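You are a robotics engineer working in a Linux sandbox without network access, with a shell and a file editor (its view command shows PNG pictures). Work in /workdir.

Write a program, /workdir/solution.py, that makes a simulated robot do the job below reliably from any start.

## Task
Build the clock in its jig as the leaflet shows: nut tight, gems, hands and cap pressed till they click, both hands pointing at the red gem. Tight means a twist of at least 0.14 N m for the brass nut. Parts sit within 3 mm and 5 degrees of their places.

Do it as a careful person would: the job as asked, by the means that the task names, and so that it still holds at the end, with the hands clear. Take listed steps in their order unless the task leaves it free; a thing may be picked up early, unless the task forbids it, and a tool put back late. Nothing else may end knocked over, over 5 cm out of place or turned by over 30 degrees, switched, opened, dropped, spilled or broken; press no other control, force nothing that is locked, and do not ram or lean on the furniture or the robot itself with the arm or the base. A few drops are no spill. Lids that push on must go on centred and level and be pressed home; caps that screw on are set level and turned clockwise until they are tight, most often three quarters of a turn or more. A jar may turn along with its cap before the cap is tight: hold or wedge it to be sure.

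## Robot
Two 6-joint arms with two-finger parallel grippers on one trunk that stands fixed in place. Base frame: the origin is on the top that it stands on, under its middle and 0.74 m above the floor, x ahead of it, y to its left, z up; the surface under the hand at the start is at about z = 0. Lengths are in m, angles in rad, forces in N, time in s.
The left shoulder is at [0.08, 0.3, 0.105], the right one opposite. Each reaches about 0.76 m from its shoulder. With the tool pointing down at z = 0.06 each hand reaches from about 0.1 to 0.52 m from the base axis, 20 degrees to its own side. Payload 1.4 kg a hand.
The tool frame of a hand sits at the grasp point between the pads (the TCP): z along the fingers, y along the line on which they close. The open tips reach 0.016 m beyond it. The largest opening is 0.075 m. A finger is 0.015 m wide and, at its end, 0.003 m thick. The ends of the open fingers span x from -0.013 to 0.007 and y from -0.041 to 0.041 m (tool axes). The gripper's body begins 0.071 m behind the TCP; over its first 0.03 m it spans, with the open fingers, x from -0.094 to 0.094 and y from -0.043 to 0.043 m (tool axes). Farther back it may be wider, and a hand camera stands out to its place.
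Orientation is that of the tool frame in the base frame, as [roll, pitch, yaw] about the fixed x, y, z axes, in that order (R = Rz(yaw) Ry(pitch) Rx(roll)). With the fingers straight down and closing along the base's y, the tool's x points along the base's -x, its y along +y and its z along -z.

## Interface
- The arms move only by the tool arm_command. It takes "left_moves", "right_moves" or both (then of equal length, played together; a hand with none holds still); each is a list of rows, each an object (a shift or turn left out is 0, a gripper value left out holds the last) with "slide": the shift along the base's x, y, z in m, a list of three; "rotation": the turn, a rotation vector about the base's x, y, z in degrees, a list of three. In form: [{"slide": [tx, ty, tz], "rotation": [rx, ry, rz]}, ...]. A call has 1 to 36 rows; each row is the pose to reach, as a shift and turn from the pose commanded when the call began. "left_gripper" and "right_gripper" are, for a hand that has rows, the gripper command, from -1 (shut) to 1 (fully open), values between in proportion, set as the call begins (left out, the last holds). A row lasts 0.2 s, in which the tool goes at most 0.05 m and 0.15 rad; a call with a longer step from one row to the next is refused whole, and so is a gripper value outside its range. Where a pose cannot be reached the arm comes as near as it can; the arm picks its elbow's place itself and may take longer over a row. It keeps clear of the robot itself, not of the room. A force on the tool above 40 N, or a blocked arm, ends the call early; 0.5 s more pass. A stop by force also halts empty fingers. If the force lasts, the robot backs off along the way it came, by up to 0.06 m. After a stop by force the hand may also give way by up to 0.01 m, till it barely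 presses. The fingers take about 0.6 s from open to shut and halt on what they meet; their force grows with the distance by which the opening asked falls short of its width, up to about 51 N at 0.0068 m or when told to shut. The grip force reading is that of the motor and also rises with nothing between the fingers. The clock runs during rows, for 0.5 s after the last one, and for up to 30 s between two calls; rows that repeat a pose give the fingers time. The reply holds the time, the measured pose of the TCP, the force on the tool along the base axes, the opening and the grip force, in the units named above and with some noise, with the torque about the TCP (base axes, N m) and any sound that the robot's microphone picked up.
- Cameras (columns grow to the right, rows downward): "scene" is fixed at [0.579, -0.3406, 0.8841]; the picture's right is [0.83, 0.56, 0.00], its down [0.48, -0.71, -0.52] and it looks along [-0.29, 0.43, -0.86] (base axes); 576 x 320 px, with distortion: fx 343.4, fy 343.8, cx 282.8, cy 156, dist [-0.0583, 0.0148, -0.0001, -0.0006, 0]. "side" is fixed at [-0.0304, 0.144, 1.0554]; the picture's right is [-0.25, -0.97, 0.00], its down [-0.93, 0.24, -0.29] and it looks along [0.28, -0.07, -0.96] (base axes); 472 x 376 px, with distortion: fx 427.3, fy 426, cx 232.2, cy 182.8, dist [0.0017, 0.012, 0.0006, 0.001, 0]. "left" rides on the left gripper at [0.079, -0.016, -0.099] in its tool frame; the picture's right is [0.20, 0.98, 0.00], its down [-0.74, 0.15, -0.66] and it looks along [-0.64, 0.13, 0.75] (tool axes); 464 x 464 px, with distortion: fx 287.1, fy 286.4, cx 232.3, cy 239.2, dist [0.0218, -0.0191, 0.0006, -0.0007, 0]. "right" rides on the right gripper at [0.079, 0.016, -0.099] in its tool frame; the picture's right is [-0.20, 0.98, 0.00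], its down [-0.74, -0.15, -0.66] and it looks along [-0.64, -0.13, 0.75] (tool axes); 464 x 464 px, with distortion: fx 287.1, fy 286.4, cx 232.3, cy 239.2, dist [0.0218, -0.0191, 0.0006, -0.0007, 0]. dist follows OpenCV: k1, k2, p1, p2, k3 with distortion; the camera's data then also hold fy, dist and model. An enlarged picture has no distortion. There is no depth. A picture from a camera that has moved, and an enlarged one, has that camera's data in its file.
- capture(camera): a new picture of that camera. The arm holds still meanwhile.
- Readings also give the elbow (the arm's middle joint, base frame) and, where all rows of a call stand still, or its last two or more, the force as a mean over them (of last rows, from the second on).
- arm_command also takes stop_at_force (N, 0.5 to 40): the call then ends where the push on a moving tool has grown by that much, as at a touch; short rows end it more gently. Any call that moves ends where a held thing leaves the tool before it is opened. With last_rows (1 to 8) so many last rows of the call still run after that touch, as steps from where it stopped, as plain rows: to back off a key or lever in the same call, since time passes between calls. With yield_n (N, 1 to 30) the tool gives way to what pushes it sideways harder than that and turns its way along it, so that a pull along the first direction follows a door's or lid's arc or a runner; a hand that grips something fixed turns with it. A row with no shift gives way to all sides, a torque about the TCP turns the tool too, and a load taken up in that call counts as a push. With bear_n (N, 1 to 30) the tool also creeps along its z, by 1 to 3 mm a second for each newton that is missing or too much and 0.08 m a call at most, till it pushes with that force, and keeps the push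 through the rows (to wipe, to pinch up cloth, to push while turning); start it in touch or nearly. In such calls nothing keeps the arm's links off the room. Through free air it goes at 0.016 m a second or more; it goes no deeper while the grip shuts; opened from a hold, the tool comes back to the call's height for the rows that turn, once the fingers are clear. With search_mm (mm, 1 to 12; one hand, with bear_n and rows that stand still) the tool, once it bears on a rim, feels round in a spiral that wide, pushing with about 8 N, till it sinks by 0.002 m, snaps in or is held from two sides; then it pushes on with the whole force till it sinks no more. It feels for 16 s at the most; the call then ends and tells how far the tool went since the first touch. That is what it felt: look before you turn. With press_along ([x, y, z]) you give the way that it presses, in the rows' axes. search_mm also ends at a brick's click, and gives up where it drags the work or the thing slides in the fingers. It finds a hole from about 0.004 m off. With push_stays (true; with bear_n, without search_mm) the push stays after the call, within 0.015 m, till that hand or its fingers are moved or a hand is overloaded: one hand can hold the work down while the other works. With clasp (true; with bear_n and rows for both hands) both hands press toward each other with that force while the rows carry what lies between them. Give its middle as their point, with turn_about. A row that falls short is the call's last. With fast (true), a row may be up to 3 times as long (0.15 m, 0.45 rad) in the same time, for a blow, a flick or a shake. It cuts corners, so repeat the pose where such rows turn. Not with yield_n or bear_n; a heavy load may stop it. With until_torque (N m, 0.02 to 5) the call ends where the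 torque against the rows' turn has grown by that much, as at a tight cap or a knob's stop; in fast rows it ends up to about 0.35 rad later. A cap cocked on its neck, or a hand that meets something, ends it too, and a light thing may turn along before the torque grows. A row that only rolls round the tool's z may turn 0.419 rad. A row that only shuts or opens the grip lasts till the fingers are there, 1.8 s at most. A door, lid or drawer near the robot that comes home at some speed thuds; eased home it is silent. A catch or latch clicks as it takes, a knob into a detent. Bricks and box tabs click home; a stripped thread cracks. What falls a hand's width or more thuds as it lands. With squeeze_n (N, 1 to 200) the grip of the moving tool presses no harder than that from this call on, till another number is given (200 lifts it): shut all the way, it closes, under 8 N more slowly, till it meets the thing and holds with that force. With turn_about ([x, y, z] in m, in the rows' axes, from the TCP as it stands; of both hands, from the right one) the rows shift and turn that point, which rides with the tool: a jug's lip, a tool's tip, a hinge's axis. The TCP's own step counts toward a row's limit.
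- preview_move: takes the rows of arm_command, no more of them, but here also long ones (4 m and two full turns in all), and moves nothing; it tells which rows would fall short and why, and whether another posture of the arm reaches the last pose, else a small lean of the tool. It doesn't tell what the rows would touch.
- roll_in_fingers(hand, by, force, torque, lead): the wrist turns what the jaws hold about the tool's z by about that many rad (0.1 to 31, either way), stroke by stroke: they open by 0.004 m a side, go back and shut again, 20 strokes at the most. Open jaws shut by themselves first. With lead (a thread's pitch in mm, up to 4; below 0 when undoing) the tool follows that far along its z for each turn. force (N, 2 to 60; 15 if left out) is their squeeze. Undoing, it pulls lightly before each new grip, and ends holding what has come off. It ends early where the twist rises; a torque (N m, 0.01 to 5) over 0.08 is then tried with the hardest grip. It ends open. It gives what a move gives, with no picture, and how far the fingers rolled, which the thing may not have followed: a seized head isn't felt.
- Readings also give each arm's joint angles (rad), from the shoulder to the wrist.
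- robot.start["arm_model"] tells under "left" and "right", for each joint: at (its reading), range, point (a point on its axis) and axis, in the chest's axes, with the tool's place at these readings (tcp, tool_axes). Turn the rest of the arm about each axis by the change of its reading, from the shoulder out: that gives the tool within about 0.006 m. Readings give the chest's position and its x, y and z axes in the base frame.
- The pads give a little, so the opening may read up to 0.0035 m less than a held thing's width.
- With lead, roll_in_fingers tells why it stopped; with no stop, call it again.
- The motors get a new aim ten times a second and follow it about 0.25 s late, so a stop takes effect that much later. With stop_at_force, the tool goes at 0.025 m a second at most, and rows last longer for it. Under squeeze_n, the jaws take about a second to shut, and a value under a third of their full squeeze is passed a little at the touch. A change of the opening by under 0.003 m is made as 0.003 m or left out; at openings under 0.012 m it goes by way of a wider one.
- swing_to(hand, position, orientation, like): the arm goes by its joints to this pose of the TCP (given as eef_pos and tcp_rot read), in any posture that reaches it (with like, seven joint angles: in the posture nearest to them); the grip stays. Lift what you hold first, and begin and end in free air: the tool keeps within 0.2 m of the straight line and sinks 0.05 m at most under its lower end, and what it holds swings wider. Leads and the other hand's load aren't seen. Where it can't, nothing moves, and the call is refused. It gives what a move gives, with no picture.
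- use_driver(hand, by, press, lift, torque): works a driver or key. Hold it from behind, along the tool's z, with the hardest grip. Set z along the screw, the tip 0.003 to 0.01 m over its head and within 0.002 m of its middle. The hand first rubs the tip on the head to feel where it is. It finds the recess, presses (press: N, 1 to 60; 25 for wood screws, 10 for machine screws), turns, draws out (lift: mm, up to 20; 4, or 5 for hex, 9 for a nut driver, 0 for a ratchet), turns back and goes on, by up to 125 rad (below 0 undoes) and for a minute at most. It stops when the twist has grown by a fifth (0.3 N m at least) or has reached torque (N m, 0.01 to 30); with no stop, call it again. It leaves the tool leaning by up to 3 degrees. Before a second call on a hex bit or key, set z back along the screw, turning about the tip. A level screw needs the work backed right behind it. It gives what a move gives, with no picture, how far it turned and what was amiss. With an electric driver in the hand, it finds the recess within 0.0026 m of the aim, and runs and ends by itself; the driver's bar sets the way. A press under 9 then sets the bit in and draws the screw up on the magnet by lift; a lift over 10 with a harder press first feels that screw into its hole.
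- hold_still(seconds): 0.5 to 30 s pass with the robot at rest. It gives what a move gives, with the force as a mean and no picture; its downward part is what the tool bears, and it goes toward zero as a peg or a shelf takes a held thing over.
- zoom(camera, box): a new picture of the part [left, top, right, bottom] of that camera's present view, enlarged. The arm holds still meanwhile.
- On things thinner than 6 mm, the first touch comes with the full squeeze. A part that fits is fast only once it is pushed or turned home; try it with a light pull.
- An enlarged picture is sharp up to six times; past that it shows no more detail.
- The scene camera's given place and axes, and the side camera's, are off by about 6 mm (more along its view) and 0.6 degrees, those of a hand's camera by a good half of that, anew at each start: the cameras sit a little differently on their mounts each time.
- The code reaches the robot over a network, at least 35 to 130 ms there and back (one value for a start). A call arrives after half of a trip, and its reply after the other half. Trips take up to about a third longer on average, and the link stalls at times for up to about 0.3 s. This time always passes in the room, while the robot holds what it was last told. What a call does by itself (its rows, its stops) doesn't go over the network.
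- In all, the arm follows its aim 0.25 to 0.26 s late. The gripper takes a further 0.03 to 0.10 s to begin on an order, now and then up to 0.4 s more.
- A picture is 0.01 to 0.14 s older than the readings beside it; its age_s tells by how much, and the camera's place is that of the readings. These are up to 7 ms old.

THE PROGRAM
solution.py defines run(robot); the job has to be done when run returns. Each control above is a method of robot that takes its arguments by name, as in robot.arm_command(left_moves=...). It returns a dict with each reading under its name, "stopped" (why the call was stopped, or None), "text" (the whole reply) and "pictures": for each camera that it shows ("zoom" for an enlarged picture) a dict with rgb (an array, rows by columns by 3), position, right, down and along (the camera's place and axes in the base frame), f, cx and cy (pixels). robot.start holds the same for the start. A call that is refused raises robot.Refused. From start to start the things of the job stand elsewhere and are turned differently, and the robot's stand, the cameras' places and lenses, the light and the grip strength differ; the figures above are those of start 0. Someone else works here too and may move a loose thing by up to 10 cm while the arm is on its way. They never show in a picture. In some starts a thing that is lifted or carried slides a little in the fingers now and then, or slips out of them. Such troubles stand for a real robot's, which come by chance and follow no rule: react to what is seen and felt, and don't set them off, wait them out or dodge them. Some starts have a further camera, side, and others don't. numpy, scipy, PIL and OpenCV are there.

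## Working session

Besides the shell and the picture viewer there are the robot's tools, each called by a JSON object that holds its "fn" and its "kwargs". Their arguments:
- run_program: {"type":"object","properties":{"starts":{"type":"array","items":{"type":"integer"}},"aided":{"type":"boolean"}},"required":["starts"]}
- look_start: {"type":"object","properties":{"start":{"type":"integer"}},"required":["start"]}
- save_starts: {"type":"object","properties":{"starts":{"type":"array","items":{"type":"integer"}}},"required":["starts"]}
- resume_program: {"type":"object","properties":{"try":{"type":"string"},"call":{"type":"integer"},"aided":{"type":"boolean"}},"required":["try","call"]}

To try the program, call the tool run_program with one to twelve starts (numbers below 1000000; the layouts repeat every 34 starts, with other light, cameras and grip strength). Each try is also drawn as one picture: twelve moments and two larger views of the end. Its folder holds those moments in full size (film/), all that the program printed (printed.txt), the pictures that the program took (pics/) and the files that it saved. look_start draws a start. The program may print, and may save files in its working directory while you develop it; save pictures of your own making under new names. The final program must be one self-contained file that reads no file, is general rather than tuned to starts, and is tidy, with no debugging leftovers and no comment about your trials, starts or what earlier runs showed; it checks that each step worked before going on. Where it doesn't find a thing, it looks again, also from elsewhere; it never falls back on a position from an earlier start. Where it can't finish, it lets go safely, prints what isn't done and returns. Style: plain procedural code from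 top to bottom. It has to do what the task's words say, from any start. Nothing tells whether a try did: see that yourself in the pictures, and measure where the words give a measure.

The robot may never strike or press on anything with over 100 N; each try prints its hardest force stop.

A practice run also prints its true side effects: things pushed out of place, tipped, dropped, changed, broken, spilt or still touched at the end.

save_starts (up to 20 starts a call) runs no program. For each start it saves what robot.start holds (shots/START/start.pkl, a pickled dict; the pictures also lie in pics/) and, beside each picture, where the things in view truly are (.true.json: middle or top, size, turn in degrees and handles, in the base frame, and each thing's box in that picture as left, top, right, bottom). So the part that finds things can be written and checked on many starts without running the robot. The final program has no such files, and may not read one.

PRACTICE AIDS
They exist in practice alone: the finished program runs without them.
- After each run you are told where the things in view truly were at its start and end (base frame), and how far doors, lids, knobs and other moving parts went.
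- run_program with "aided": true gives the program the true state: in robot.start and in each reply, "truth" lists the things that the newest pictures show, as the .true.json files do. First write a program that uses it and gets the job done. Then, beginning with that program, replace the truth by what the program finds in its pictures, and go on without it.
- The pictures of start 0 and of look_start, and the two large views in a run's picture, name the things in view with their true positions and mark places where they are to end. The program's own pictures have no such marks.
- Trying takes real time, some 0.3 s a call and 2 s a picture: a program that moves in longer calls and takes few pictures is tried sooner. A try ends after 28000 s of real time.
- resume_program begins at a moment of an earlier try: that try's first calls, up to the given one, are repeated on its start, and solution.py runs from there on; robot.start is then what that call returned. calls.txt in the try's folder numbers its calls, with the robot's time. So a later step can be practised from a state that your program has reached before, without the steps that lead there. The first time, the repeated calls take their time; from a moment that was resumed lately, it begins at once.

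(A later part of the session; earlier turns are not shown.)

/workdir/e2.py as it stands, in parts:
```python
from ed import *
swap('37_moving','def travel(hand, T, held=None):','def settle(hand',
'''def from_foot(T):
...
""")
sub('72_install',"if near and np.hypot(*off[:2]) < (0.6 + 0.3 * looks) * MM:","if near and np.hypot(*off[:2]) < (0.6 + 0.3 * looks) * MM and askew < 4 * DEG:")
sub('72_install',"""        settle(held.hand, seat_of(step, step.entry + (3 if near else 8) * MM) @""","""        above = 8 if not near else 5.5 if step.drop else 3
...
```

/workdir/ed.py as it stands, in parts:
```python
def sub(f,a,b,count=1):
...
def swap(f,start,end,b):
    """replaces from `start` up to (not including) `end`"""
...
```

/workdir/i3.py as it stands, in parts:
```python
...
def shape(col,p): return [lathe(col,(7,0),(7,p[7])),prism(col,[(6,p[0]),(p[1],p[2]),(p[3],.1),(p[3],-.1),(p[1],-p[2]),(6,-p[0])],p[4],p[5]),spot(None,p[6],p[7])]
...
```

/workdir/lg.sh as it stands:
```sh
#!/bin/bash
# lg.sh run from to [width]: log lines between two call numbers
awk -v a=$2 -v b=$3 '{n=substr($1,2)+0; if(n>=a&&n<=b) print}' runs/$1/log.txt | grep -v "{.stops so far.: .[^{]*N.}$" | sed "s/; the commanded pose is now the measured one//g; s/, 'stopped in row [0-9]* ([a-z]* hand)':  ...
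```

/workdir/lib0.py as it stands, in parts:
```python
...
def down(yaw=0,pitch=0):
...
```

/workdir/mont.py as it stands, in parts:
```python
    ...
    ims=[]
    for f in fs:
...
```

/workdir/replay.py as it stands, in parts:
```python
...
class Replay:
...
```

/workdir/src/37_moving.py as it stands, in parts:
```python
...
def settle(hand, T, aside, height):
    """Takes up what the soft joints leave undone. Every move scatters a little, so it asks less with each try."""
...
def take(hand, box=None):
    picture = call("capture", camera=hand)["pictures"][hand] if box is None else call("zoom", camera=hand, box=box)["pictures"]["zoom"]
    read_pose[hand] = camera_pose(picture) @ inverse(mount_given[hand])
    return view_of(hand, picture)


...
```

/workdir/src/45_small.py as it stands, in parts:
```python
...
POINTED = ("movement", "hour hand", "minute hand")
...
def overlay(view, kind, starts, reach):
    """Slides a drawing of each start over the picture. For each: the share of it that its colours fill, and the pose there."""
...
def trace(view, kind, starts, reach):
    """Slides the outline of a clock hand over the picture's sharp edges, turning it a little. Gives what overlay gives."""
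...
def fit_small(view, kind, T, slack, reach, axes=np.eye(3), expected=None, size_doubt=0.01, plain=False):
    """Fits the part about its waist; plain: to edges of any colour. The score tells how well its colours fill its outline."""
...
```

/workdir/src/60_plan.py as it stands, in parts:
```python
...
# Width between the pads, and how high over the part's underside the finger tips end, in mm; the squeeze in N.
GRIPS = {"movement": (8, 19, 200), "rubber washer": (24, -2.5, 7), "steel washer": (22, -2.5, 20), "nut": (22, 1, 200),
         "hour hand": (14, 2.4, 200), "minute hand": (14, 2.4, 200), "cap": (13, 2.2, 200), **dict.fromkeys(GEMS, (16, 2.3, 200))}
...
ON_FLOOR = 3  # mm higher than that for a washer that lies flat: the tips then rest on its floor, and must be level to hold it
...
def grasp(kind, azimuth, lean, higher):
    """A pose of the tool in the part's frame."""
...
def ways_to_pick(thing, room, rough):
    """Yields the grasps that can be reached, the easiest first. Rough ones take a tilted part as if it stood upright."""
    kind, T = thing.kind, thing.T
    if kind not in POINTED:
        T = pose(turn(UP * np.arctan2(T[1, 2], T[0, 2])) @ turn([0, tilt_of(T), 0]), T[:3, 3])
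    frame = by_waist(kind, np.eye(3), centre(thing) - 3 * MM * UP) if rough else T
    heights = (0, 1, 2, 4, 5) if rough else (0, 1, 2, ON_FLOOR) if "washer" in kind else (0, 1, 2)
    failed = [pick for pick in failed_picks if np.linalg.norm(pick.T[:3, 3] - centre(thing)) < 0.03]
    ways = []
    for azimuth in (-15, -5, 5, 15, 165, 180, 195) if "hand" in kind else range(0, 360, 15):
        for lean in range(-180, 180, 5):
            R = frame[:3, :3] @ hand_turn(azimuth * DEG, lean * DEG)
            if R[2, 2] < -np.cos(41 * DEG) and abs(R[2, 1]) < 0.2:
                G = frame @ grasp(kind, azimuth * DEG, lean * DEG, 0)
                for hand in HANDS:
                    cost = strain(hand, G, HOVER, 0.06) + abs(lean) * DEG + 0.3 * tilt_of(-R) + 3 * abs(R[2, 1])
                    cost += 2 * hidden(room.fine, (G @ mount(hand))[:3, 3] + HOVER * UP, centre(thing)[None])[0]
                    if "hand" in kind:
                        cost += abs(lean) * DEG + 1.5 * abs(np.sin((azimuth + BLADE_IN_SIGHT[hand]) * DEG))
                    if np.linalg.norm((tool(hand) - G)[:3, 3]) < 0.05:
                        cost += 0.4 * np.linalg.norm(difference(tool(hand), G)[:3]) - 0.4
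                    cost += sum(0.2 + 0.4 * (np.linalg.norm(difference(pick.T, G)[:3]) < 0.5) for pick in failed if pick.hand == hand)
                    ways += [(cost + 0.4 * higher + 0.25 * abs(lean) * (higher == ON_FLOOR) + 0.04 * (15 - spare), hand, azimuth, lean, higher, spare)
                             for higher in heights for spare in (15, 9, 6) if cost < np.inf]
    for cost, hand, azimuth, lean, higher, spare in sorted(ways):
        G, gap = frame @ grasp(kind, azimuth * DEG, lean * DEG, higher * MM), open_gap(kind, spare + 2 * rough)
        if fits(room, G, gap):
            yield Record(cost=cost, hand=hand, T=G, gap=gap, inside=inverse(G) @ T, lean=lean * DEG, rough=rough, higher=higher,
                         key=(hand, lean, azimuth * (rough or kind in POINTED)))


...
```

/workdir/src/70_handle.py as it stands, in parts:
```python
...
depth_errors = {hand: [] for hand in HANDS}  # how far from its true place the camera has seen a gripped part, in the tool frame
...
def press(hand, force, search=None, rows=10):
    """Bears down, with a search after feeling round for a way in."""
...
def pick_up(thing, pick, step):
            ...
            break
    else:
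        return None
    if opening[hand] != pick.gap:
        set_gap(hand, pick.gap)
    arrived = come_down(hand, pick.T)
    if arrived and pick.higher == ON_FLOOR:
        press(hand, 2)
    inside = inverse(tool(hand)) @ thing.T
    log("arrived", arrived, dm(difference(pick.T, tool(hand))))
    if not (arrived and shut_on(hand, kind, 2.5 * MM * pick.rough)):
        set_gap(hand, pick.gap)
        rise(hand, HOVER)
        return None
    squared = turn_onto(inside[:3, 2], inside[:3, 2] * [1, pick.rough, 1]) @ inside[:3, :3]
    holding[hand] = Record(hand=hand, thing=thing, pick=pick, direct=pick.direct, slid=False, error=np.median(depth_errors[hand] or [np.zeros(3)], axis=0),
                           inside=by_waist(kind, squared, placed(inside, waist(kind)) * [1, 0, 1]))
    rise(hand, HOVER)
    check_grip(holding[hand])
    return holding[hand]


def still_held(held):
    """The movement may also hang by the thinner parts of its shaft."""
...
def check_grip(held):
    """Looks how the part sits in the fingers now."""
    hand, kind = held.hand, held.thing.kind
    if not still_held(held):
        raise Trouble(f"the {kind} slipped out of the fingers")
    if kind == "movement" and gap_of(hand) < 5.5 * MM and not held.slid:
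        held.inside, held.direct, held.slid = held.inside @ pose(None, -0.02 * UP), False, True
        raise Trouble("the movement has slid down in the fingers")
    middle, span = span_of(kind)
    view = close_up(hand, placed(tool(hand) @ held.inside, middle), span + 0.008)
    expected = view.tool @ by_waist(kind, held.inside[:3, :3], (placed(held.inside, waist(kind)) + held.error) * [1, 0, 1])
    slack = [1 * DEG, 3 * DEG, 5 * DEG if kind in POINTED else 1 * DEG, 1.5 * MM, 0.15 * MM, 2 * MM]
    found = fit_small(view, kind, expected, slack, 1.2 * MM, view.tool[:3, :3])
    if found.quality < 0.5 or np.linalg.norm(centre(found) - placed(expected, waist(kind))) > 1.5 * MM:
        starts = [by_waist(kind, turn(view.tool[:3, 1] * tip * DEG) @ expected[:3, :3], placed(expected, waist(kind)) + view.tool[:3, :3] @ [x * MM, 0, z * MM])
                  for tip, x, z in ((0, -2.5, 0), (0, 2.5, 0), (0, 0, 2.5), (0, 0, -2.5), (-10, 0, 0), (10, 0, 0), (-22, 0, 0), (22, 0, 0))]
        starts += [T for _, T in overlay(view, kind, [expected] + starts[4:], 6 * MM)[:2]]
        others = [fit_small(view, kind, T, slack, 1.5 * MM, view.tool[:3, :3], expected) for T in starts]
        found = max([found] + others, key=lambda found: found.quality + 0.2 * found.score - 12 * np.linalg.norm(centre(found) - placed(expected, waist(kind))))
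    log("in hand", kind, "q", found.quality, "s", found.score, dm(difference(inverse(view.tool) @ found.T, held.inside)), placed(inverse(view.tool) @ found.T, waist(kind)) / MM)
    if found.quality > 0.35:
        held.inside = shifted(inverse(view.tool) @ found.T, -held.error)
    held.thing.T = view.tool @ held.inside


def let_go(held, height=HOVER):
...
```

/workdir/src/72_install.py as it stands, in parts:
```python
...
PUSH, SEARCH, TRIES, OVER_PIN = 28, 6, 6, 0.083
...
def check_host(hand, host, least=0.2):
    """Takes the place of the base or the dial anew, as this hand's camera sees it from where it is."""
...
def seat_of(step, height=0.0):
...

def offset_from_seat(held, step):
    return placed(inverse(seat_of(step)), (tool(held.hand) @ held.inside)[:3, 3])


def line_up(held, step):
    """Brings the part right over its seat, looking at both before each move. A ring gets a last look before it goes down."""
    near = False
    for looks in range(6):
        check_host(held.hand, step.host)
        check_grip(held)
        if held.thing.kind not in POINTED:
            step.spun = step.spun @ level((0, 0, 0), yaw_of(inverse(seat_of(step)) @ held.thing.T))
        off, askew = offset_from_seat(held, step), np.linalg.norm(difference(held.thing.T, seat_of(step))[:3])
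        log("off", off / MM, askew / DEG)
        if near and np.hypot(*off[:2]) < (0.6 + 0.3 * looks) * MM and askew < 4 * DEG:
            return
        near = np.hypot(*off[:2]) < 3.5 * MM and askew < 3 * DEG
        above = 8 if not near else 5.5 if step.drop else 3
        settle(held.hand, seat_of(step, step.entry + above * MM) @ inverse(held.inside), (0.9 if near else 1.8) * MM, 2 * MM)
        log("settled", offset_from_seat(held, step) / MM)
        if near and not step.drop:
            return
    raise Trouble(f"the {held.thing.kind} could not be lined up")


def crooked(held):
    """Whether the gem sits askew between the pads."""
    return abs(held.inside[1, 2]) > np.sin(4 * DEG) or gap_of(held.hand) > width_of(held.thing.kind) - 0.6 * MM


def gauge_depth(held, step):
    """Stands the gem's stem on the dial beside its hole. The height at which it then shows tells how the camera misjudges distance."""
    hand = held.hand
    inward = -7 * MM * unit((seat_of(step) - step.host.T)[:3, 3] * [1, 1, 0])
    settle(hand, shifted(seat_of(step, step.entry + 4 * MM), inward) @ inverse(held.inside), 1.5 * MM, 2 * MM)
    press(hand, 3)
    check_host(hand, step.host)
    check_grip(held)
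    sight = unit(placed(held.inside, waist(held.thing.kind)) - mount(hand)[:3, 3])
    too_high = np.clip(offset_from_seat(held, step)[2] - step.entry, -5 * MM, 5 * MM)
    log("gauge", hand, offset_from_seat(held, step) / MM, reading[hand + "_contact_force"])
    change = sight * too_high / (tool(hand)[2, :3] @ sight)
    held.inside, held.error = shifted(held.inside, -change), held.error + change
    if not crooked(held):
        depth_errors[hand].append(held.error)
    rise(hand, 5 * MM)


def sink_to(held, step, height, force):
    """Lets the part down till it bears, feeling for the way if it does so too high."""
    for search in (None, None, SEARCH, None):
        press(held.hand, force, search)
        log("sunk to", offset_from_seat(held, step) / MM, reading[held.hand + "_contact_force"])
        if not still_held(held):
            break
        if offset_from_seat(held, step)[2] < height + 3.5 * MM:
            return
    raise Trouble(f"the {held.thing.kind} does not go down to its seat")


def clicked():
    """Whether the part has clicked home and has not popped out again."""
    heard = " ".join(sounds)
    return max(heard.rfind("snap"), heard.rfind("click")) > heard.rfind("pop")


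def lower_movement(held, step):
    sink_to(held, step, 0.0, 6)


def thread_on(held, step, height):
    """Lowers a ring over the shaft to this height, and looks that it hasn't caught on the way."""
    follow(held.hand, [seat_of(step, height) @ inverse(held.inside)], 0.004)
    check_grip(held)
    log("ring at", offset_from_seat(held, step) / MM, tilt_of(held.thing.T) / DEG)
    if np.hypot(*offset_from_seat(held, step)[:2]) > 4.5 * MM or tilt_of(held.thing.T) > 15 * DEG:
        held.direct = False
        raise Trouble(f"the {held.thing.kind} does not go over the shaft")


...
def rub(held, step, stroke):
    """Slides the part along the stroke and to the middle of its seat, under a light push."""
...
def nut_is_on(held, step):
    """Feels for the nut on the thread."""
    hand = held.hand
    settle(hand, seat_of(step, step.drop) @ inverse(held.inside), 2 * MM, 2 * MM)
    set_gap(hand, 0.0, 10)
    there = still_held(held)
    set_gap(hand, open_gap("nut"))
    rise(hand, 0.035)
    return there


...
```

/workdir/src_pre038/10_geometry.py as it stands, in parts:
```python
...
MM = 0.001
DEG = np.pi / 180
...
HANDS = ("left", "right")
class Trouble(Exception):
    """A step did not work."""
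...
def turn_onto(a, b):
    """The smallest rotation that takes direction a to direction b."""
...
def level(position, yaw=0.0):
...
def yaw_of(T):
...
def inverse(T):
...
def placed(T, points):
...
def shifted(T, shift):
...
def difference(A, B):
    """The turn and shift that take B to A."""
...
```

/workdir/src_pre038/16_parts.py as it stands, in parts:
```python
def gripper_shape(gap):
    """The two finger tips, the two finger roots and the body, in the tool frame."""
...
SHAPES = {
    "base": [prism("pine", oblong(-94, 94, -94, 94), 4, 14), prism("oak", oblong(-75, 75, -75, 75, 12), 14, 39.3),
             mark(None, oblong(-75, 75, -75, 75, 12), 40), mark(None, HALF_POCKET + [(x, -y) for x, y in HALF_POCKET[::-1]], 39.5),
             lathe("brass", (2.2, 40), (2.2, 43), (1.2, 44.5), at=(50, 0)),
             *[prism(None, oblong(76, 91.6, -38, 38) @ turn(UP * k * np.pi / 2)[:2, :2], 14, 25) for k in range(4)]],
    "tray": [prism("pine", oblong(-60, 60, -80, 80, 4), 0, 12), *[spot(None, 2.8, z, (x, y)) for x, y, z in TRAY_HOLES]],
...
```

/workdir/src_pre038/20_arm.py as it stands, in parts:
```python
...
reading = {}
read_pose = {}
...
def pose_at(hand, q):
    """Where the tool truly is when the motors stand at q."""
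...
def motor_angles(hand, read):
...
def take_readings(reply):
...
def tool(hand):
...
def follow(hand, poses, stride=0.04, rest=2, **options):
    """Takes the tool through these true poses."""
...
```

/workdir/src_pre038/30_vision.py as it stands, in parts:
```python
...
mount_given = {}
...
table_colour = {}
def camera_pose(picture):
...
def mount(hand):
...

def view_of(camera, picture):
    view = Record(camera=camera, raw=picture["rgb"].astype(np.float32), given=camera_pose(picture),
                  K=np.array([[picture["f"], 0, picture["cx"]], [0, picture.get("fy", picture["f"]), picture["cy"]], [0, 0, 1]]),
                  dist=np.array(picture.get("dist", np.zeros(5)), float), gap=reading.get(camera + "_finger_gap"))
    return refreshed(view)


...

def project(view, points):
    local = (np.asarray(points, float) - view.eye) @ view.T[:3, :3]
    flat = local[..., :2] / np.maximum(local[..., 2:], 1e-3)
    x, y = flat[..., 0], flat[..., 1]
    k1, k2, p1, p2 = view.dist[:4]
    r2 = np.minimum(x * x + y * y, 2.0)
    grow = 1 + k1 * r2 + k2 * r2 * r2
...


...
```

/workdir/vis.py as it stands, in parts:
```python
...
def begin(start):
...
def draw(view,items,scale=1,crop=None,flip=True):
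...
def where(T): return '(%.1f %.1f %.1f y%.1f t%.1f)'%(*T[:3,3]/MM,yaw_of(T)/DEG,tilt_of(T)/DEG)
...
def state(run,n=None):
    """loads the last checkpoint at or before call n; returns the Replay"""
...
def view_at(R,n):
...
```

```bash
cd /workdir && cat > b6.py <<'E'
from vis import *
for d in ['runs/040_start35','runs/040_start53']:
    R=Replay(d[5:]); begin(R.start); out={h:[] for h in HANDS}; last=None
    print(R.start['left_joint angles'],motor_angles('left',read_pose['left']))
    for n,c in enumerate(R.calls,1):
        if not isinstance(c[2],dict): continue
        if c[0]=='arm_command':
            take_readings(c[2]); h='left' if 'left_moves' in c[1] else 'right'; last=h; j=np.array(c[2][h+'_joint angles'])
        elif 'camera' in c[1]:
            h=c[1]['camera']; C=camera_pose(list(c[2]['pictures'].values())[0])
            if last==h: out[h].append((n,j,read_pose[h].copy(),C))
            last=None
    pickle.dump(out,open('/tmp/b6_%s.pkl'%d[-2:],'wb'))
    for n,j,P,C in out['left'][30:60:2]: print(n,j,motor_angles('left',P),(inverse(P)@C)[:3,3]/MM, (C[:3,3]-placed(P,[.0788,-.0165,-.099]))/MM)
E
python3 b6.py | cut -c1-170
```

```text
[0.003, 0.433, 0.0, 1.274, 1.428, 1.562, 0.014] [-0.    0.43  1.27  1.43 -0.01  0.01]
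166 [0.55 0.01 0.   1.96 0.75 1.57 0.07] [-0.54  0.01  1.96  0.75 -0.    0.07] [ 79.16 -17.32 -98.81] [-0.61 -0.61 -0.29]
180 [0.84 0.93 0.   0.77 0.95 1.55 0.04] [-0.84  0.93  0.77  0.95 -0.02  0.04] [ 79.1  -16.95 -98.9 ] [-0.48 -0.15 -0.22]
185 [ 0.53 -0.07  0.    2.04  0.69  1.57  0.05] [-0.53 -0.07  2.04  0.69 -0.01  0.05] [ 79.32 -17.08 -98.91] [-0.65 -0.32 -0.31]
195 [ 0.54 -0.06  0.    2.11  0.61  1.57  0.06] [-0.54 -0.06  2.11  0.61 -0.01  0.06] [ 79.71 -17.24 -98.82] [-1.   -0.33 -0.56]
271 [1.35 0.79 0.   1.   1.27 1.55 0.02] [-1.35  0.79  1.    1.27 -0.02  0.02] [ 78.65 -17.07 -99.08] [-0.52 -0.28  0.11]
283 [0.43 0.6  0.   1.24 1.25 1.55 0.11] [-0.43  0.6   1.23  1.25 -0.02  0.11] [ 79.47 -17.08 -98.93] [-0.81 -0.35 -0.09]
295 [0.42 0.63 0.   1.23 1.29 1.53 0.1 ] [-0.42  0.63  1.23  1.29 -0.04  0.1 ] [ 79.26 -17.42 -99.13] [-0.72 -0.72  0.17]
302 [0.41 0.66 0.   1.15 1.33 1.53 0.1 ] [-0.42  0.66  1.15  1.34 -0.04  0.1 ] [ 79.65 -17.2  -99.05] [-1.02 -0.4   0.09]
381 [0.94 0.88 0.   0.83 1.26 1.56 0.07] [-0.94  0.88  0.84  1.26 -0.01  0.08] [ 78.73 -17.41 -98.76] [-0.63 -0.67 -0.2 ]
392 [ 0.32  0.11  0.    1.89  0.98  1.55 -0.02] [-0.32  0.11  1.89  0.98 -0.02 -0.02] [ 79.31 -17.25 -99.24] [-0.76 -0.53  0.17]
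400 [0.35 0.13 0.   1.9  0.94 1.55 0.01] [-0.35  0.13  1.9   0.94 -0.02  0.01] [ 79.37 -17.39 -98.84] [-0.81 -0.67 -0.23]
406 [ 0.31  0.11  0.    1.9   0.97  1.55 -0.01] [-0.31  0.11  1.9   0.97 -0.02 -0.01] [ 79.45 -17.06 -98.73] [-0.75 -0.35 -0.37]
463 [ 0.96  0.29  0.    1.81  0.58  1.29 -0.4 ] [-0.96  0.29  1.81  0.58 -0.28 -0.4 ] [ 78.77 -16.79 -98.5 ] [-0.27 -0.32 -0.41]
473 [0.67 0.16 0.   1.85 1.15 1.54 0.02] [-0.67  0.16  1.85  1.15 -0.03  0.02] [ 78.81 -17.31 -98.79] [-0.51 -0.64 -0.19]
484 [0.66 0.19 0.   1.85 1.13 1.55 0.01] [-0.66  0.19  1.85  1.13 -0.02  0.01] [ 78.96 -17.33 -99.04] [-0.64 -0.56  0.07]
[0.005, 0.429, 0.0, 1.337, 1.368, 1.562, 0.012] [-0.    0.43  1.34  1.37 -0.01  0.01]
273 [ 0.96  0.32  0.    1.55  1.13  1.7  -1.7 ] [-0.96  0.32  1.55  1.13  0.13 -1.7 ] [ 79.37 -15.72 -99.06] [ 0.84 -0.41  0.23]
282 [ 0.96  0.33  0.    1.54  1.15  1.7  -1.7 ] [-0.96  0.33  1.54  1.14  0.13 -1.69] [ 79.99 -16.41 -98.74] [ 1.12  0.48 -0.07]
288 [1.23 0.2  0.   1.92 0.92 1.65 0.63] [-1.23  0.2   1.92  0.91  0.08  0.63] [ 78.03 -15.94 -99.1 ] [0.94 0.04 0.21]
303 [ 1.09 -0.01  0.    1.88  1.22  1.58 -0.07] [-1.09 -0.01  1.88  1.22  0.01 -0.07] [ 78.68 -15.42 -99.17] [1.03 0.33 0.19]
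318 [ 1.22  0.26  0.    1.55  1.25  1.59 -0.07] [-1.22  0.26  1.55  1.25  0.03 -0.08] [ 78.65 -15.49 -98.54] [ 1.03  0.11 -0.42]
334 [ 0.89  0.28  0.    1.36  1.27  1.58 -0.07] [-0.89  0.28  1.36  1.27  0.01 -0.07] [ 78.71 -15.43 -98.63] [ 0.98  0.48 -0.31]
348 [ 0.74  0.52  0.    1.01  1.37  1.58 -0.06] [-0.74  0.52  1.01  1.37  0.01 -0.06] [ 78.2  -15.61 -98.75] [ 1.08  0.16 -0.07]
357 [ 1.27 -0.47  0.    2.28  1.01  1.16 -1.09] [-1.27 -0.47  2.28  1.01 -0.41 -1.09] [ 80.19 -15.63 -99.28] [ 1.62  0.23 -0.34]
372 [ 0.48  0.47  0.    1.16  1.45  1.62 -0.08] [-0.48  0.47  1.16  1.45  0.05 -0.08] [ 78.25 -16.09 -98.9 ] [ 0.69  0.05 -0.04]
391 [0.39 0.52 0.   1.2  1.23 1.7  0.61] [-0.39  0.52  1.2   1.23  0.13  0.61] [ 78.1  -16.49 -98.49] [ 0.78  0.2  -0.33]
395 [-0.73 -0.43  0.    2.26  1.37  1.52  0.64] [ 0.73 -0.43  2.26  1.37 -0.05  0.64] [ 78.87 -17.39 -98.94] [ 0.86 -0.24 -0.05]
405 [-0.02  0.3   0.    1.39  1.38  1.59 -0.07] [ 0.02  0.3   1.39  1.38  0.02 -0.07] [ 77.88 -16.34 -99.03] [0.92 0.11 0.09]
414 [ 0.1   0.61  0.    1.06  1.34  1.47 -1.09] [-0.1   0.62  1.05  1.34 -0.11 -1.09] [ 78.74 -15.53 -98.99] [0.92 0.31 0.07]
423 [-0.11  0.69  0.    0.95  1.44  1.61 -0.08] [ 0.11  0.69  0.95  1.44  0.04 -0.08] [ 77.6  -16.69 -99.1 ] [ 1.2  -0.16  0.16]
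427 [-1.69 -0.12  0.    2.04  1.33  1.64 -0.04] [ 1.69 -0.12  2.04  1.33  0.07 -0.04] [ 78.94 -17.24 -98.88] [ 0.74 -0.11 -0.15]
```

```bash
cd /workdir && cat > b7.py <<'E'
from vis import *
res={}
for d in sorted(glob.glob('runs/040_*')):
    R=Replay(d[5:]); begin(R.start); out={h:[] for h in HANDS}; last=None
    for n,c in enumerate(R.calls,1):
        if not isinstance(c[2],dict): continue
        if c[0]=='arm_command':
            take_readings(c[2]); h='left' if 'left_moves' in c[1] else 'right'; s=np.linalg.norm(c[1][h+'_moves'][-1]['slide'])
            last=(h,'bear' if 'bear_n' in c[1] else 'small' if s<.006 else 'mid' if s<.04 else 'large')
        elif 'camera' in c[1]:
            h=c[1]['camera']; C=camera_pose(list(c[2]['pictures'].values())[0])
            if last: out[h].append((last[1] if last[0]==h else 'other',read_pose[h].copy(),C))
    for h in HANDS:
        A=np.concatenate([np.c_[P[:3,:3],np.eye(3)] for _,P,C in out[h]]); y=np.concatenate([(C-P)[:3,3] for _,P,C in out[h]])
        x=np.linalg.lstsq(A,y,rcond=None)[0]; r=(y-A@x).reshape(-1,3)/MM; print(d[9:],h,x/MM)
        for (k,_,_),e in zip(out[h],r): res.setdefault(k,[]).append(e)
for k,v in res.items(): v=np.array(v); print(k,len(v),v.mean(0),v.std(0),np.percentile(np.linalg.norm(v,axis=1),[50,99,100]))
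E
python3 b7.py | tail -14
```

```text
start51 right [ 79.04  16.33 -99.2   -0.16   1.39   0.68]
start53 left [ 78.98 -16.4  -99.33   0.98  -0.03  -0.37]
start53 right [ 78.97  16.39 -99.43   0.06  -1.31   0.39]
start54 left [ 79.02 -16.35 -99.39  -0.57   0.56  -0.34]
start54 right [ 78.97  16.33 -99.6    0.7    0.85   0.17]
start55 left [ 79.   -16.37 -99.35   0.31  -0.73  -0.26]
start55 right [ 78.98  16.47 -99.41  -0.93  -0.56   0.32]
start56 left [ 79.   -16.36 -99.47   0.66   0.44  -0.42]
start56 right [ 78.99  16.37 -99.31   0.68  -0.85   0.47]
large 1597 [ 0.  0. -0.] [0.17 0.16 0.17] [0.25 0.57 0.83]
mid 1690 [-0.    0.    0.01] [0.18 0.18 0.18] [0.26 0.65 1.66]
small 1290 [ 0.   -0.01 -0.  ] [0.17 0.18 0.18] [0.26 0.63 1.1 ]
bear 164 [ 0.03  0.02 -0.01] [0.16 0.16 0.15] [0.23 0.54 0.6 ]
other 63 [-0.05 -0.02  0.03] [0.15 0.14 0.13] [0.24 0.44 0.45]
```

```bash
cd /workdir && python3 z12.py | cut -c1-140; grep -n '"scene"\|"side"\|\.given\|view.gripper else\|in HANDS:' src/*.py | cut -c1-170
```

```text
829 dz pct [-2.3 -1.6 -0.3  0.9  2.8] xy [0.8 2.2 3.5]
bad 10
start102 569 green gem r gaperr -0.6 moved [-1.1 -0.7 -2.1] reach 0.32 last ask z -13.0 did -12.5
start102 847 hour hand r gaperr -0.4 moved [1.8 2.4 3.1] reach 0.51 last ask z -11.1 did -10.5
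start37 954 hour hand l gaperr -0.7 moved [ 0.4 -0.3  2. ] reach 0.51 last ask z -1.9 did -2.9
start37 1018 minute hand r gaperr -1.1 moved [1.2 1.  4.2] reach 0.49 last ask z 1.3 did 0.9
start41 189 nut l gaperr -1.8 moved [ 0.1  0.2 -3.1] reach 0.49 last ask z -12.2 did -12.1
start41 492 blue gem r gaperr -0.6 moved [ 0.2  0.  -2.6] reach 0.41 last ask z -11.8 did -11.5
start41 658 green gem l gaperr -0.6 moved [-0.3  1.1 -2.1] reach 0.43 last ask z -1.6 did -1.4
start41 890 minute hand r gaperr -0.6 moved [2.  0.7 3.8] reach 0.50 last ask z -3.3 did -4.3
start43 177 steel washer r gaperr -1.2 moved [-1.2  1.1 -2.2] reach 0.39 last ask z -1.2 did -1.2
start44 140 steel washer l gaperr -1.9 moved [-0.1  0.  -2. ] reach 0.40 last ask z -13.4 did -12.8
start44 163 nut l gaperr -1.9 moved [-0.5 -0.3 -2.1] reach 0.43 last ask z -1.3 did -1.7
start44 259 red gem l gaperr -0.4 moved [-1.   0.3 -2.4] reach 0.38 last ask z -12.1 did -12.0
start44 784 hour hand l gaperr -0.5 moved [ 0.8 -0.5  2. ] reach 0.44 last ask z 2.2 did 2.6
start47 1195 pink gem l gaperr -0.7 moved [ 0.4 -1.7  2.5] reach 0.45 last ask z -0.1 did 0.4
start50 174 nut l gaperr -0.7 moved [ 1.8 -1.6  3.3] reach 0.53 last ask z 4.5 did 3.6
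start52 572 green gem l gaperr -1.1 moved [0.  0.  2.7] reach 0.44 last ask z 0.5 did 0.5
start52 666 gem r gaperr 1.2 moved [-0.5 -0.9 -2.1] reach 0.31 last ask z -13.5 did -14.1
start52 772 pink gem l gaperr -0.8 moved [-1.4  0.  -2.4] reach 0.41 last ask z -12.6 did -12.4
start52 832 pink gem l gaperr -0.5 moved [ 0.2 -0.7 -2.3] reach 0.48 last ask z -1.2 did -1.1
start52 898 hour hand l gaperr -1.1 moved [ 3.  -2.4  4.3] reach 0.50 last ask z -8.8 did -9.3
start35 3135 hour hand r gaperr -0.4 moved [-1.  -0.2 -2.2] reach 0.38 last ask z -1.0 did -1.1
start35 5749 hour hand r gaperr -0.4 moved [-0.8 -1.3 -2.2] reach 0.40 last ask z -1.0 did -0.4
start35 5851 hour hand r gaperr -0.4 moved [-0.5 -0.9 -2. ] reach 0.40 last ask z -12.3 did -11.5
start35 6055 hour hand r gaperr -0.7 moved [ 0.1  1.  -2.7] reach 0.38 last ask z -12.5 did -11.7
start35 6350 hour hand r gaperr -0.7 moved [1.3 1.9 2.6] reach 0.40 last ask z 1.5 did 1.2
start36 165 steel washer l gaperr -0.8 moved [-0.7  1.2 -3.3] reach 0.47 last ask z -14.5 did -14.4
start36 816 hour hand l gaperr -0.4 moved [ 1.7 -0.5  1.9] reach 0.49 last ask z 4.0 did 3.3
start39 711 cap l gaperr -13.0 moved [ 2.3  4.6 -6. ] reach 0.54 last ask z -1.3 did -0.6
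start40 466 green gem l gaperr -0.6 moved [ 0.1  0.1 -1.9] reach 0.30 last ask z -13.1 did -12.2
start40 710 minute hand l gaperr -1.5 moved [ 2.2 -1.9  3.6] reach 0.48 last ask z 1.4 did 2.0
start42 785 green gem l gaperr -0.2 moved [ 1.1 -0.7 -1.9] reach 0.32 last ask z -13.2 did -13.7
start42 995 hour hand l gaperr -0.7 moved [ 2.2 -1.   2.8] reach 0.43 last ask z 1.3 did 1.2
start42 1022 minute hand l gaperr -0.5 moved [ 0.5 -0.6  2.4] reach 0.47 last ask z 1.6 did 0.6
start46 171 nut l gaperr -2.2 moved [ 1.  -2.4  4.4] reach 0.57 last ask z 1.7 did 2.3
start46 354 blue gem l gaperr -0.6 moved [-0.7  0.7 -1.9] reach 0.31 last ask z -12.2 did -11.7
start46 723 pink gem l gaperr -0.6 moved [-0.7  1.3 -2.3] reach 0.39 last ask z -12.8 did -12.2
start46 816 hour hand r gaperr -0.8 moved [-0.8 -0.8 -2.2] reach 0.51 last ask z -12.0 did -11.3
start48 168 steel washer l gaperr -22.0 moved [ 2.  -2.4  4.7] reach 0.54 last ask z 1.1 did 0.4
start51 915 minute hand l gaperr -0.7 moved [ 1.2 -1.7  2.5] reach 0.48 last ask z 1.7 did 1.2
start53 211 rubber washer r gaperr -4.2 moved [-0.4 -1.2 -0.1] reach 0.35 last ask z 0.0 did -0.1
start53 226 rubber washer r gaperr -3.9 moved [-0.4 -0.2  0. ] reach 0.35 last ask z 0.0 did -0.6
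start53 247 rubber washer l gaperr -3.9 moved [-0.6  1.6 -0.5] reach 0.32 last ask z 0.0 did 0.1
start53 257 rubber washer l gaperr -2.7 moved [ 0.4 -0.2  0.1] reach 0.32 last ask z 0.0 did 0.0
start54 159 nut r gaperr -0.4 moved [1.1 0.3 1.9] reach 0.40 last ask z 2.0 did 2.1
start54 491 blue gem r gaperr -0.6 moved [-0.4 -0.2 -2.1] reach 0.33 last ask z -11.6 did -11.5
start54 636 green gem l gaperr -0.8 moved [ 0.  -1.8  2. ] reach 0.48 last ask z -11.7 did -11.1
start54 722 pink gem l gaperr -1.0 moved [0.3 0.6 1.8] reach 0.45 last ask z 0.6 did 0.3
start54 1473 hour hand r gaperr -0.6 moved [-0.8 -1.5 -2. ] reach 0.34 last ask z -11.7 did -11.8
start54 2470 hour hand r gaperr -0.6 moved [ 0.7  0.1 -2. ] reach 0.40 last ask z -3.9 did -3.7
start55 393 blue gem l gaperr -0.8 moved [-0.4  1.  -2. ] reach 0.37 last ask z -12.4 did -11.6
start55 654 pink gem l gaperr -0.8 moved [-0.3  1.   2.6] reach 0.43 last ask z 1.3 did 0.5
start55 712 hour hand l gaperr -0.4 moved [ 1.9 -1.3  1.9] reach 0.49 last ask z 2.2 did 2.2
start56 329 blue gem l gaperr -0.4 moved [ 0.  -0.4 -2.1] reach 0.43 last ask z -14.4 did -14.2
src/20_arm.py:79:    for hand in HANDS:
src/30_vision.py:41:    view.T, view.gripper = view.given, []
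src/30_vision.py:42:    if view.camera in HANDS:
src/30_vision.py:43:        view.q = motor_angles(view.camera, view.given @ inverse(mount_given[view.camera]))
src/40_survey.py:17:    pixels = np.concatenate([view.raw[:len(view.raw) // (3 if view.gripper else 1):3, ::3].reshape(-1, 3) for view in views])
src/40_survey.py:32:            and -0.03 < p[0] < 0.6 and np.linalg.norm(p - view.eye) < (0.65 if view.gripper else 1.5)]
src/50_search.py:51:    for hand in HANDS:
src/60_plan.py:58:                for hand in HANDS:
src/70_handle.py:231:            for hand in HANDS:
src/70_handle.py:253:    for hand in HANDS:
```

```bash
cd /workdir && rm -rf src_040 && cp -r src src_040 && cat ed.py && cat > e6.py <<'E'
from ed import *
swap('30_vision','def view_of(','def project(','''def view_of(hand, picture):
    view = Record(camera=hand, raw=picture["rgb"].astype(np.float32), q=motor_angles(hand, read_pose[hand]),
                  K=np.array([[picture["f"], 0, picture["cx"]], [0, picture.get("fy", picture["f"]), picture["cy"]], [0, 0, 1]]),
                  dist=np.array(picture.get("dist", np.zeros(5)), float), gripper=gripper_shape(reading[hand + "_finger_gap"]))
    return refreshed(view)


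def refreshed(view):
    """Applies what is known by now of the arm, the camera's mount and its colour cast."""
    view.rgb = view.raw / table_colour.get(view.camera, np.float32(130))
    view.tool = pose_at(view.camera, view.q)
    view.T = view.tool @ mount(view.camera)
    view.eye = view.T[:3, 3]
    return view


''')
sub('37_moving','''    read_pose[hand] = camera_pose(picture) @ inverse(mount_given[hand])
''','')
sub('40_survey','len(view.raw) // (3 if view.gripper else 1):3','len(view.raw) // 3:3')
sub('40_survey','(0.65 if view.gripper else 1.5)','0.65')
# grasps
sub('60_plan','"rubber washer": (24,','"rubber washer": (23.3,')
sub('60_plan','(0, 1, 2, ON_FLOOR) if "washer"','(-2.5, 0, 1, 2, ON_FLOOR) if "washer"')
sub('60_plan','cost + 0.4 * higher + 0.25','cost + max(0.4 * higher, 0.1 * higher) + 0.25')
sub('70_handle','''    inside = inverse(tool(hand)) @ thing.T
    log("arrived"''','''    log("arrived"''')
sub('70_handle','''    squared = turn_onto(''','''    inside = inverse(tool(hand)) @ thing.T
    squared = turn_onto(''')
sub('70_handle','''        starts += [T for _, T in overlay(view, kind, [expected] + starts[4:], 6 * MM)[:2]]
        others = [fit_small(view, kind, T, slack, 1.5 * MM, view.tool[:3, :3], expected) for T in starts]
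''','''        starts += [T for _, T in overlay(view, kind, [expected] + starts[4:], 6 * MM)[:2]]
        others = [fit_small(view, kind, T, slack, 1.5 * MM, view.tool[:3, :3], expected) for T in starts]
        if "hand" in kind:
            turned = [found.T @ level((0, 0, 0), spin * DEG) for spin in (-24, -16, -8, 8, 16, 24)]
            others += [fit_small(view, kind, T, slack, 1.5 * MM, view.tool[:3, :3]) for T in turned + [T for _, T in trace(view, kind, turned, 3 * MM)[:2]]]
''')
E
python3 e6.py; grep -n "view.gap\|\.gap\b" src/*.py | grep -v pick | cut -c1-120
cat > b8.py <<'E'
# replay check_grip on recorded pictures of a clock hand
from vis import *
import re
run,kind=sys.argv[1],sys.argv[2]; ns=eval(sys.argv[3]); R=state(run,ns[0]); ims=[]
log=lambda *a: print(*[np.round(x,2) if isinstance(x,(float,np.ndarray)) else x for x in a])
for n in ns:
    v=view_at(R,n); h=v.camera
    if n==ns[0]:
        held=Record(hand=h,thing=Record(kind=kind,T=None),inside=shifted(inverse(grasp(kind,float(sys.argv[4])*DEG,float(sys.argv[5])*DEG,0)),np.array(eval(sys.argv[6]))*MM),error=np.median(depth_errors[h] or [np.zeros(3)],axis=0),slid=False)
    close_up=lambda *a: v
    t=time.time(); check_grip(held); print(n,where(held.thing.T),'%.1fs'%(time.time()-t))
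    ims.append(draw(v,[(SHAPES[kind],v.tool@shifted(held.inside,held.error))],400/v.raw.shape[0]))
cv2.imwrite('v/a.png',np.hstack([cv2.resize(i,(400,400)) for i in ims]))
E
python3 b8.py 040_start40 "minute hand" "[713,716,719]" -5 5 "[2.5,0,3]"
```

```text
def sub(f,a,b,count=1):
    f='/workdir/src/'+f+'.py'; s=open(f).read(); assert s.count(a)>=1,(f,a); assert count!=1 or s.count(a)==1,(f,a,s.count(a)); open(f,'w').write(s.replace(a,b))
def swap(f,start,end,b):
    """replaces from `start` up to (not including) `end`"""
    f='/workdir/src/'+f+'.py'; s=open(f).read(); i=s.index(start); j=s.index(end,i+1) if end else len(s); open(f,'w').write(s[:i]+b+s[j:])Traceback (most recent call last):
  File "<string>", line 271, in call
AttributeError: 'NoneType' object has no attribute 'zoom'

During handling of the above exception, another exception occurred:

Traceback (most recent call last):
  File "/workdir/b8.py", line 11, in <module>
    t=time.time(); check_grip(held); print(n,where(held.thing.T),'%.1fs'%(time.time()-t))
                   ~~~~~~~~~~^^^^^^
  File "<string>", line 1612, in check_grip
  File "<string>", line 826, in close_up
  File "<string>", line 815, in take
  File "<string>", line 272, in call
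AttributeError: 'NoneType' object has no attribute 'Refused'
```

View /workdir/v/a.png

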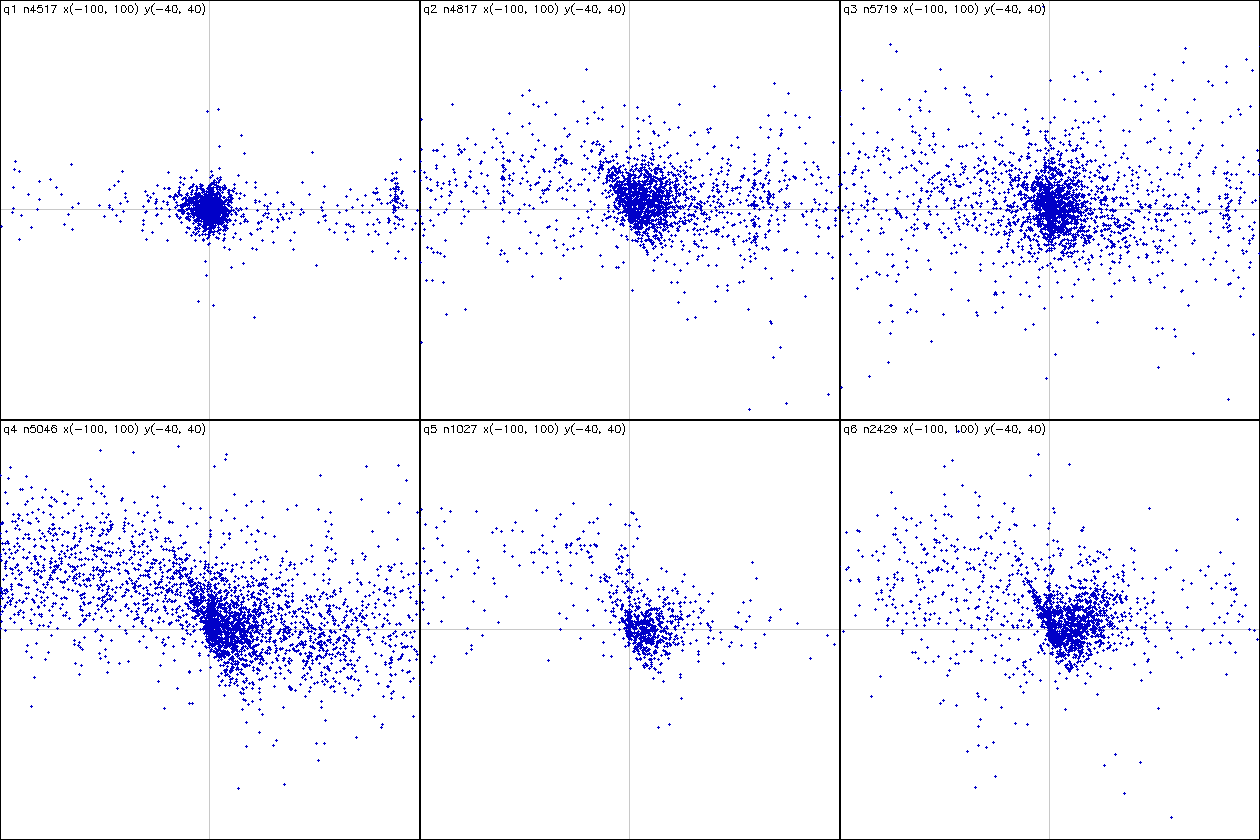

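```bash
cd /workdir && sed -i 's/^log=lambda/import vis; vis.log=lambda/; s/    close_up=lambda/    vis.close_up=lambda/' b8.py && python3 b8.py 040_start40 "minute hand" "[713,716,719]" -5 5 "[2.5,0,3]"
```

```text
in hand minute hand q 0.59 s 0.03 r[0.2, -7.5, 28.6] s[0.0, 0.1, -0.2] [ 4.02  0.05 17.65]
713 (475.6 61.4 39.3 y-120.1 t8.5) 0.5s
in hand minute hand q 0.67 s 0.22 r[0.1, 2.3, 1.5] s[0.2, -0.0, 0.2] [ 3.77  0.13 18.36]
716 (329.4 324.2 78.8 y-31.5 t5.3) 0.5s
in hand minute hand q 0.55 s 0.27 r[0.6, -1.9, -8.5] s[0.4, -0.1, -1.0] [ 3.95  0.1  17.85]
719 (334.4 326.0 80.9 y-20.0 t9.6) 0.6s
```

View /workdir/v/a.png

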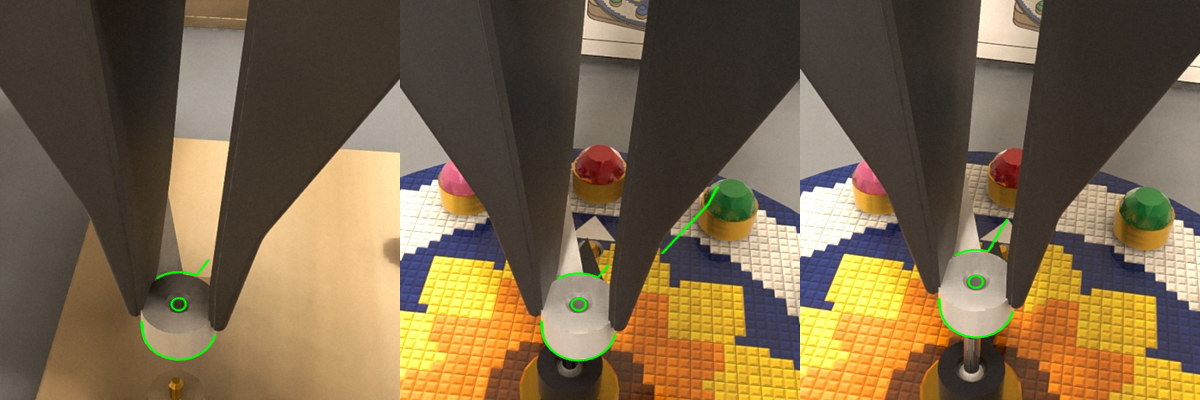

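```bash
cd /workdir && cat > e7.py <<'E'
from ed import *
swap('70_handle','''        if "hand" in kind:
            turned = [found.T''','''        found = max([found] + others''','')
sub('70_handle','''    """Looks how the part sits in the fingers now."""''','''    """Looks how the part sits in the fingers now. Returns how clearly that shows, from 0 to 1."""''')
sub('70_handle','''    held.thing.T = view.tool @ held.inside
''','''    held.thing.T = view.tool @ held.inside
    return found.quality
''')
swap('72_install','def line_up(','def crooked(','''def line_up(held, step):
    """Brings the part right over its seat, looking at both before each move. A ring gets a last look before it goes down."""
    kind, near = held.thing.kind, False
    for looks in range(6):
        check_host(held.hand, step.host)
        if check_grip(held) < 0.45 and "hand" in kind:
            held.direct = False
            raise Trouble(f"the blade of the {kind} does not show between the fingers")
        if kind not in POINTED:
            step.spun = step.spun @ level((0, 0, 0), yaw_of(inverse(seat_of(step)) @ held.thing.T))
        off, askew = offset_from_seat(held, step), np.linalg.norm(difference(held.thing.T, seat_of(step))[:3])
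        log("off", off / MM, askew / DEG)
        if near and np.hypot(*off[:2]) < (2 + 0.3 * looks) * MM and askew < 4 * DEG:
            return
        near = np.hypot(*off[:2]) < 3.5 * MM and askew < 3 * DEG
        above = 3 if near and not step.drop else 8
        settle(held.hand, over_seat(held, step, step.entry + above * MM), (0.9 if above == 3 else 1.8) * MM, 2 * MM)
        log("settled", offset_from_seat(held, step) / MM)
        if above == 3:
            return
    raise Trouble(f"the {kind} could not be lined up")


''')
sub('72_install','''def offset_from_seat(''','''def over_seat(held, step, height):
    """The pose of the tool that holds the part this high over its seat."""
    return seat_of(step, height) @ inverse(held.inside)


def offset_from_seat(''')
sub('72_install','shifted(seat_of(step, step.entry + 4 * MM), inward) @ inverse(held.inside)','shifted(over_seat(held, step, step.entry + 4 * MM), inward)')
sub('72_install','settle(hand, seat_of(step, step.drop) @ inverse(held.inside), 2 * MM, 2 * MM)','settle(hand, over_seat(held, step, step.drop), 2 * MM, 2 * MM)')
swap('72_install','def thread_on(','''    check_grip(held)
    log("ring at"''','''def come_onto(held, step, height):
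    """Comes down to just over the height. The joints keep their aim best on a way that goes on downward."""
    for tries in range(5):
        for above in (9, 5.5, 2.5)[tries == 0:]:
            follow(held.hand, [over_seat(held, step, height + above * MM)], 0.004)
        log("onto", offset_from_seat(held, step) / MM)
        if np.hypot(*offset_from_seat(held, step)[:2]) < (1 + 0.25 * tries) * MM:
            return


def thread_on(held, step, height):
    """Lowers a ring over the shaft to this height, step by step, and looks that it hasn't caught on the way."""
    come_onto(held, step, step.entry)
    for at in (step.entry - 2 * MM, step.entry - 7 * MM, step.entry - 12 * MM, height):
        follow(held.hand, [over_seat(held, step, at)], 0.004)
        log("ring", offset_from_seat(held, step) / MM)
''')
swap('72_install','def sink_to(','def clicked(','''def sink_to(held, step, height, force):
    """Lets the part down till it bears. Where it does so too high it is slid to the middle, and then felt in."""
    press(held.hand, force)
    for tries in range(4):
        log("sunk to", offset_from_seat(held, step) / MM, reading[held.hand + "_contact_force"])
        if not still_held(held):
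            break
        if offset_from_seat(held, step)[2] < height + 3.5 * MM:
            return
        if tries == 0:
            rub(held, step, [])
        if tries < 3:
            press(held.hand, force, SEARCH if tries == 1 else None)
    raise Trouble(f"the {held.thing.kind} does not go down to its seat")


''')
sub('72_install','''def lower_movement(held, step):
''','''def lower_movement(held, step):
    come_onto(held, step, step.entry)
''')
E
python3 e7.py; ./lg.sh 040_start53 78 130 190 | head -50
```

```text
[95 305s]   > preview_move {} {'every row is in reach': ''}
[96 306s] plan movement (131.0 207.2 0.3 y-107.0 t0.6) left (132.7 205.4 36.3 y133.0 t154.4) lean -25.0 direct True rough False 1.02 gap 28.0
[99 310s] inspect left movement (128.5 208.6 2.8 y-107.1 t0.6) q 0.75 s 0.62 moved [-2.5,1.5,2.4] sunk -2.48
[100 311s]   > preview_move {} {'every row is in reach': ''}
[100 311s] plan movement (128.5 208.6 0.3 y-107.1 t0.6) left (128.7 208.1 35.3 y72.9 t179.4) lean 0.0 direct True rough False 0.67 gap 28.0
[101 314s]   > arm_command {} {'stopped': 'stopped in row 17 (left hand): the force on the tool passed its limit at 58 N (the readings are from after the stop)'}
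[101 314s] TROUBLE movement stopped in row 17 (left hand): the force on the tool passed its limit at 58 N (the readings are from after the stop)
[103 315s]   > preview_move {} {'every row is in reach': ''}
[104 315s]   > preview_move {} {'every row is in reach': ''}
[105 315s]   > preview_move {} {'every row is in reach': ''}
[105 315s] plan movement (128.5 208.6 0.3 y-107.1 t0.6) left (128.7 208.4 35.8 y27.9 t174.8) lean 5.0 direct True rough False 0.83 gap 28.0
[107 318s] inspect left movement (134.1 207.2 1.6 y-106.8 t0.6) q 0.78 s 0.78 moved [5.6,-1.5,1.3] sunk -1.25
[108 319s]   > preview_move {} {'every row is in reach': ''}
[109 319s]   > preview_move {} {'every row is in reach': ''}
[113 322s] arrived True r[-0.1,-0.1,0.4] s[1.0,0.8,0.3]
[114 324s] gap movement 7 6.5
[115 325s] gap movement 200 6.5
[117 327s] in hand movement q 0.64 s 0.67 r[-0.2,-0.5,0.1] s[-1.8,0.2,-1.8] [0.6,0.1,8.2]
[120 335s] host base q 0.5 r[-0.2,-0.0,0.3] s[0.9,2.4,-0.7]
[121 335s] in hand movement q 0.67 s 0.69 r[0.1,1.1,0.4] s[0.1,-0.1,0.1] [0.3,0.1,8.4]
[121 335s] off [-0.6,-2.8,31.2] 1.18
[126 340s] settled [0.1,-0.1,23.8]
[127 343s] sunk to [-1.7,1.7,20.4] [1.1,-1.5,7.3]
[128 346s] sunk to [-1.5,1.8,20.5] [-0.5,0.2,3.8]
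[129 365s]   > arm_command {'bear_n': 6,,'search_mm': 6} {'the left tool went since the first touch': [-0.0015,0.0085,-0.0002]}
[129 365s] sunk to [-3.7,9.8,20.3] [0.5,0.7,5.9]
[130 369s] sunk to [-3.6,9.8,20.1] [1.0,-0.3,6.4]
[130 369s] TROUBLE in set_in the movement does not go down to its seat True
[130 369s] TROUBLE movement the movement does not go down to its seat
```

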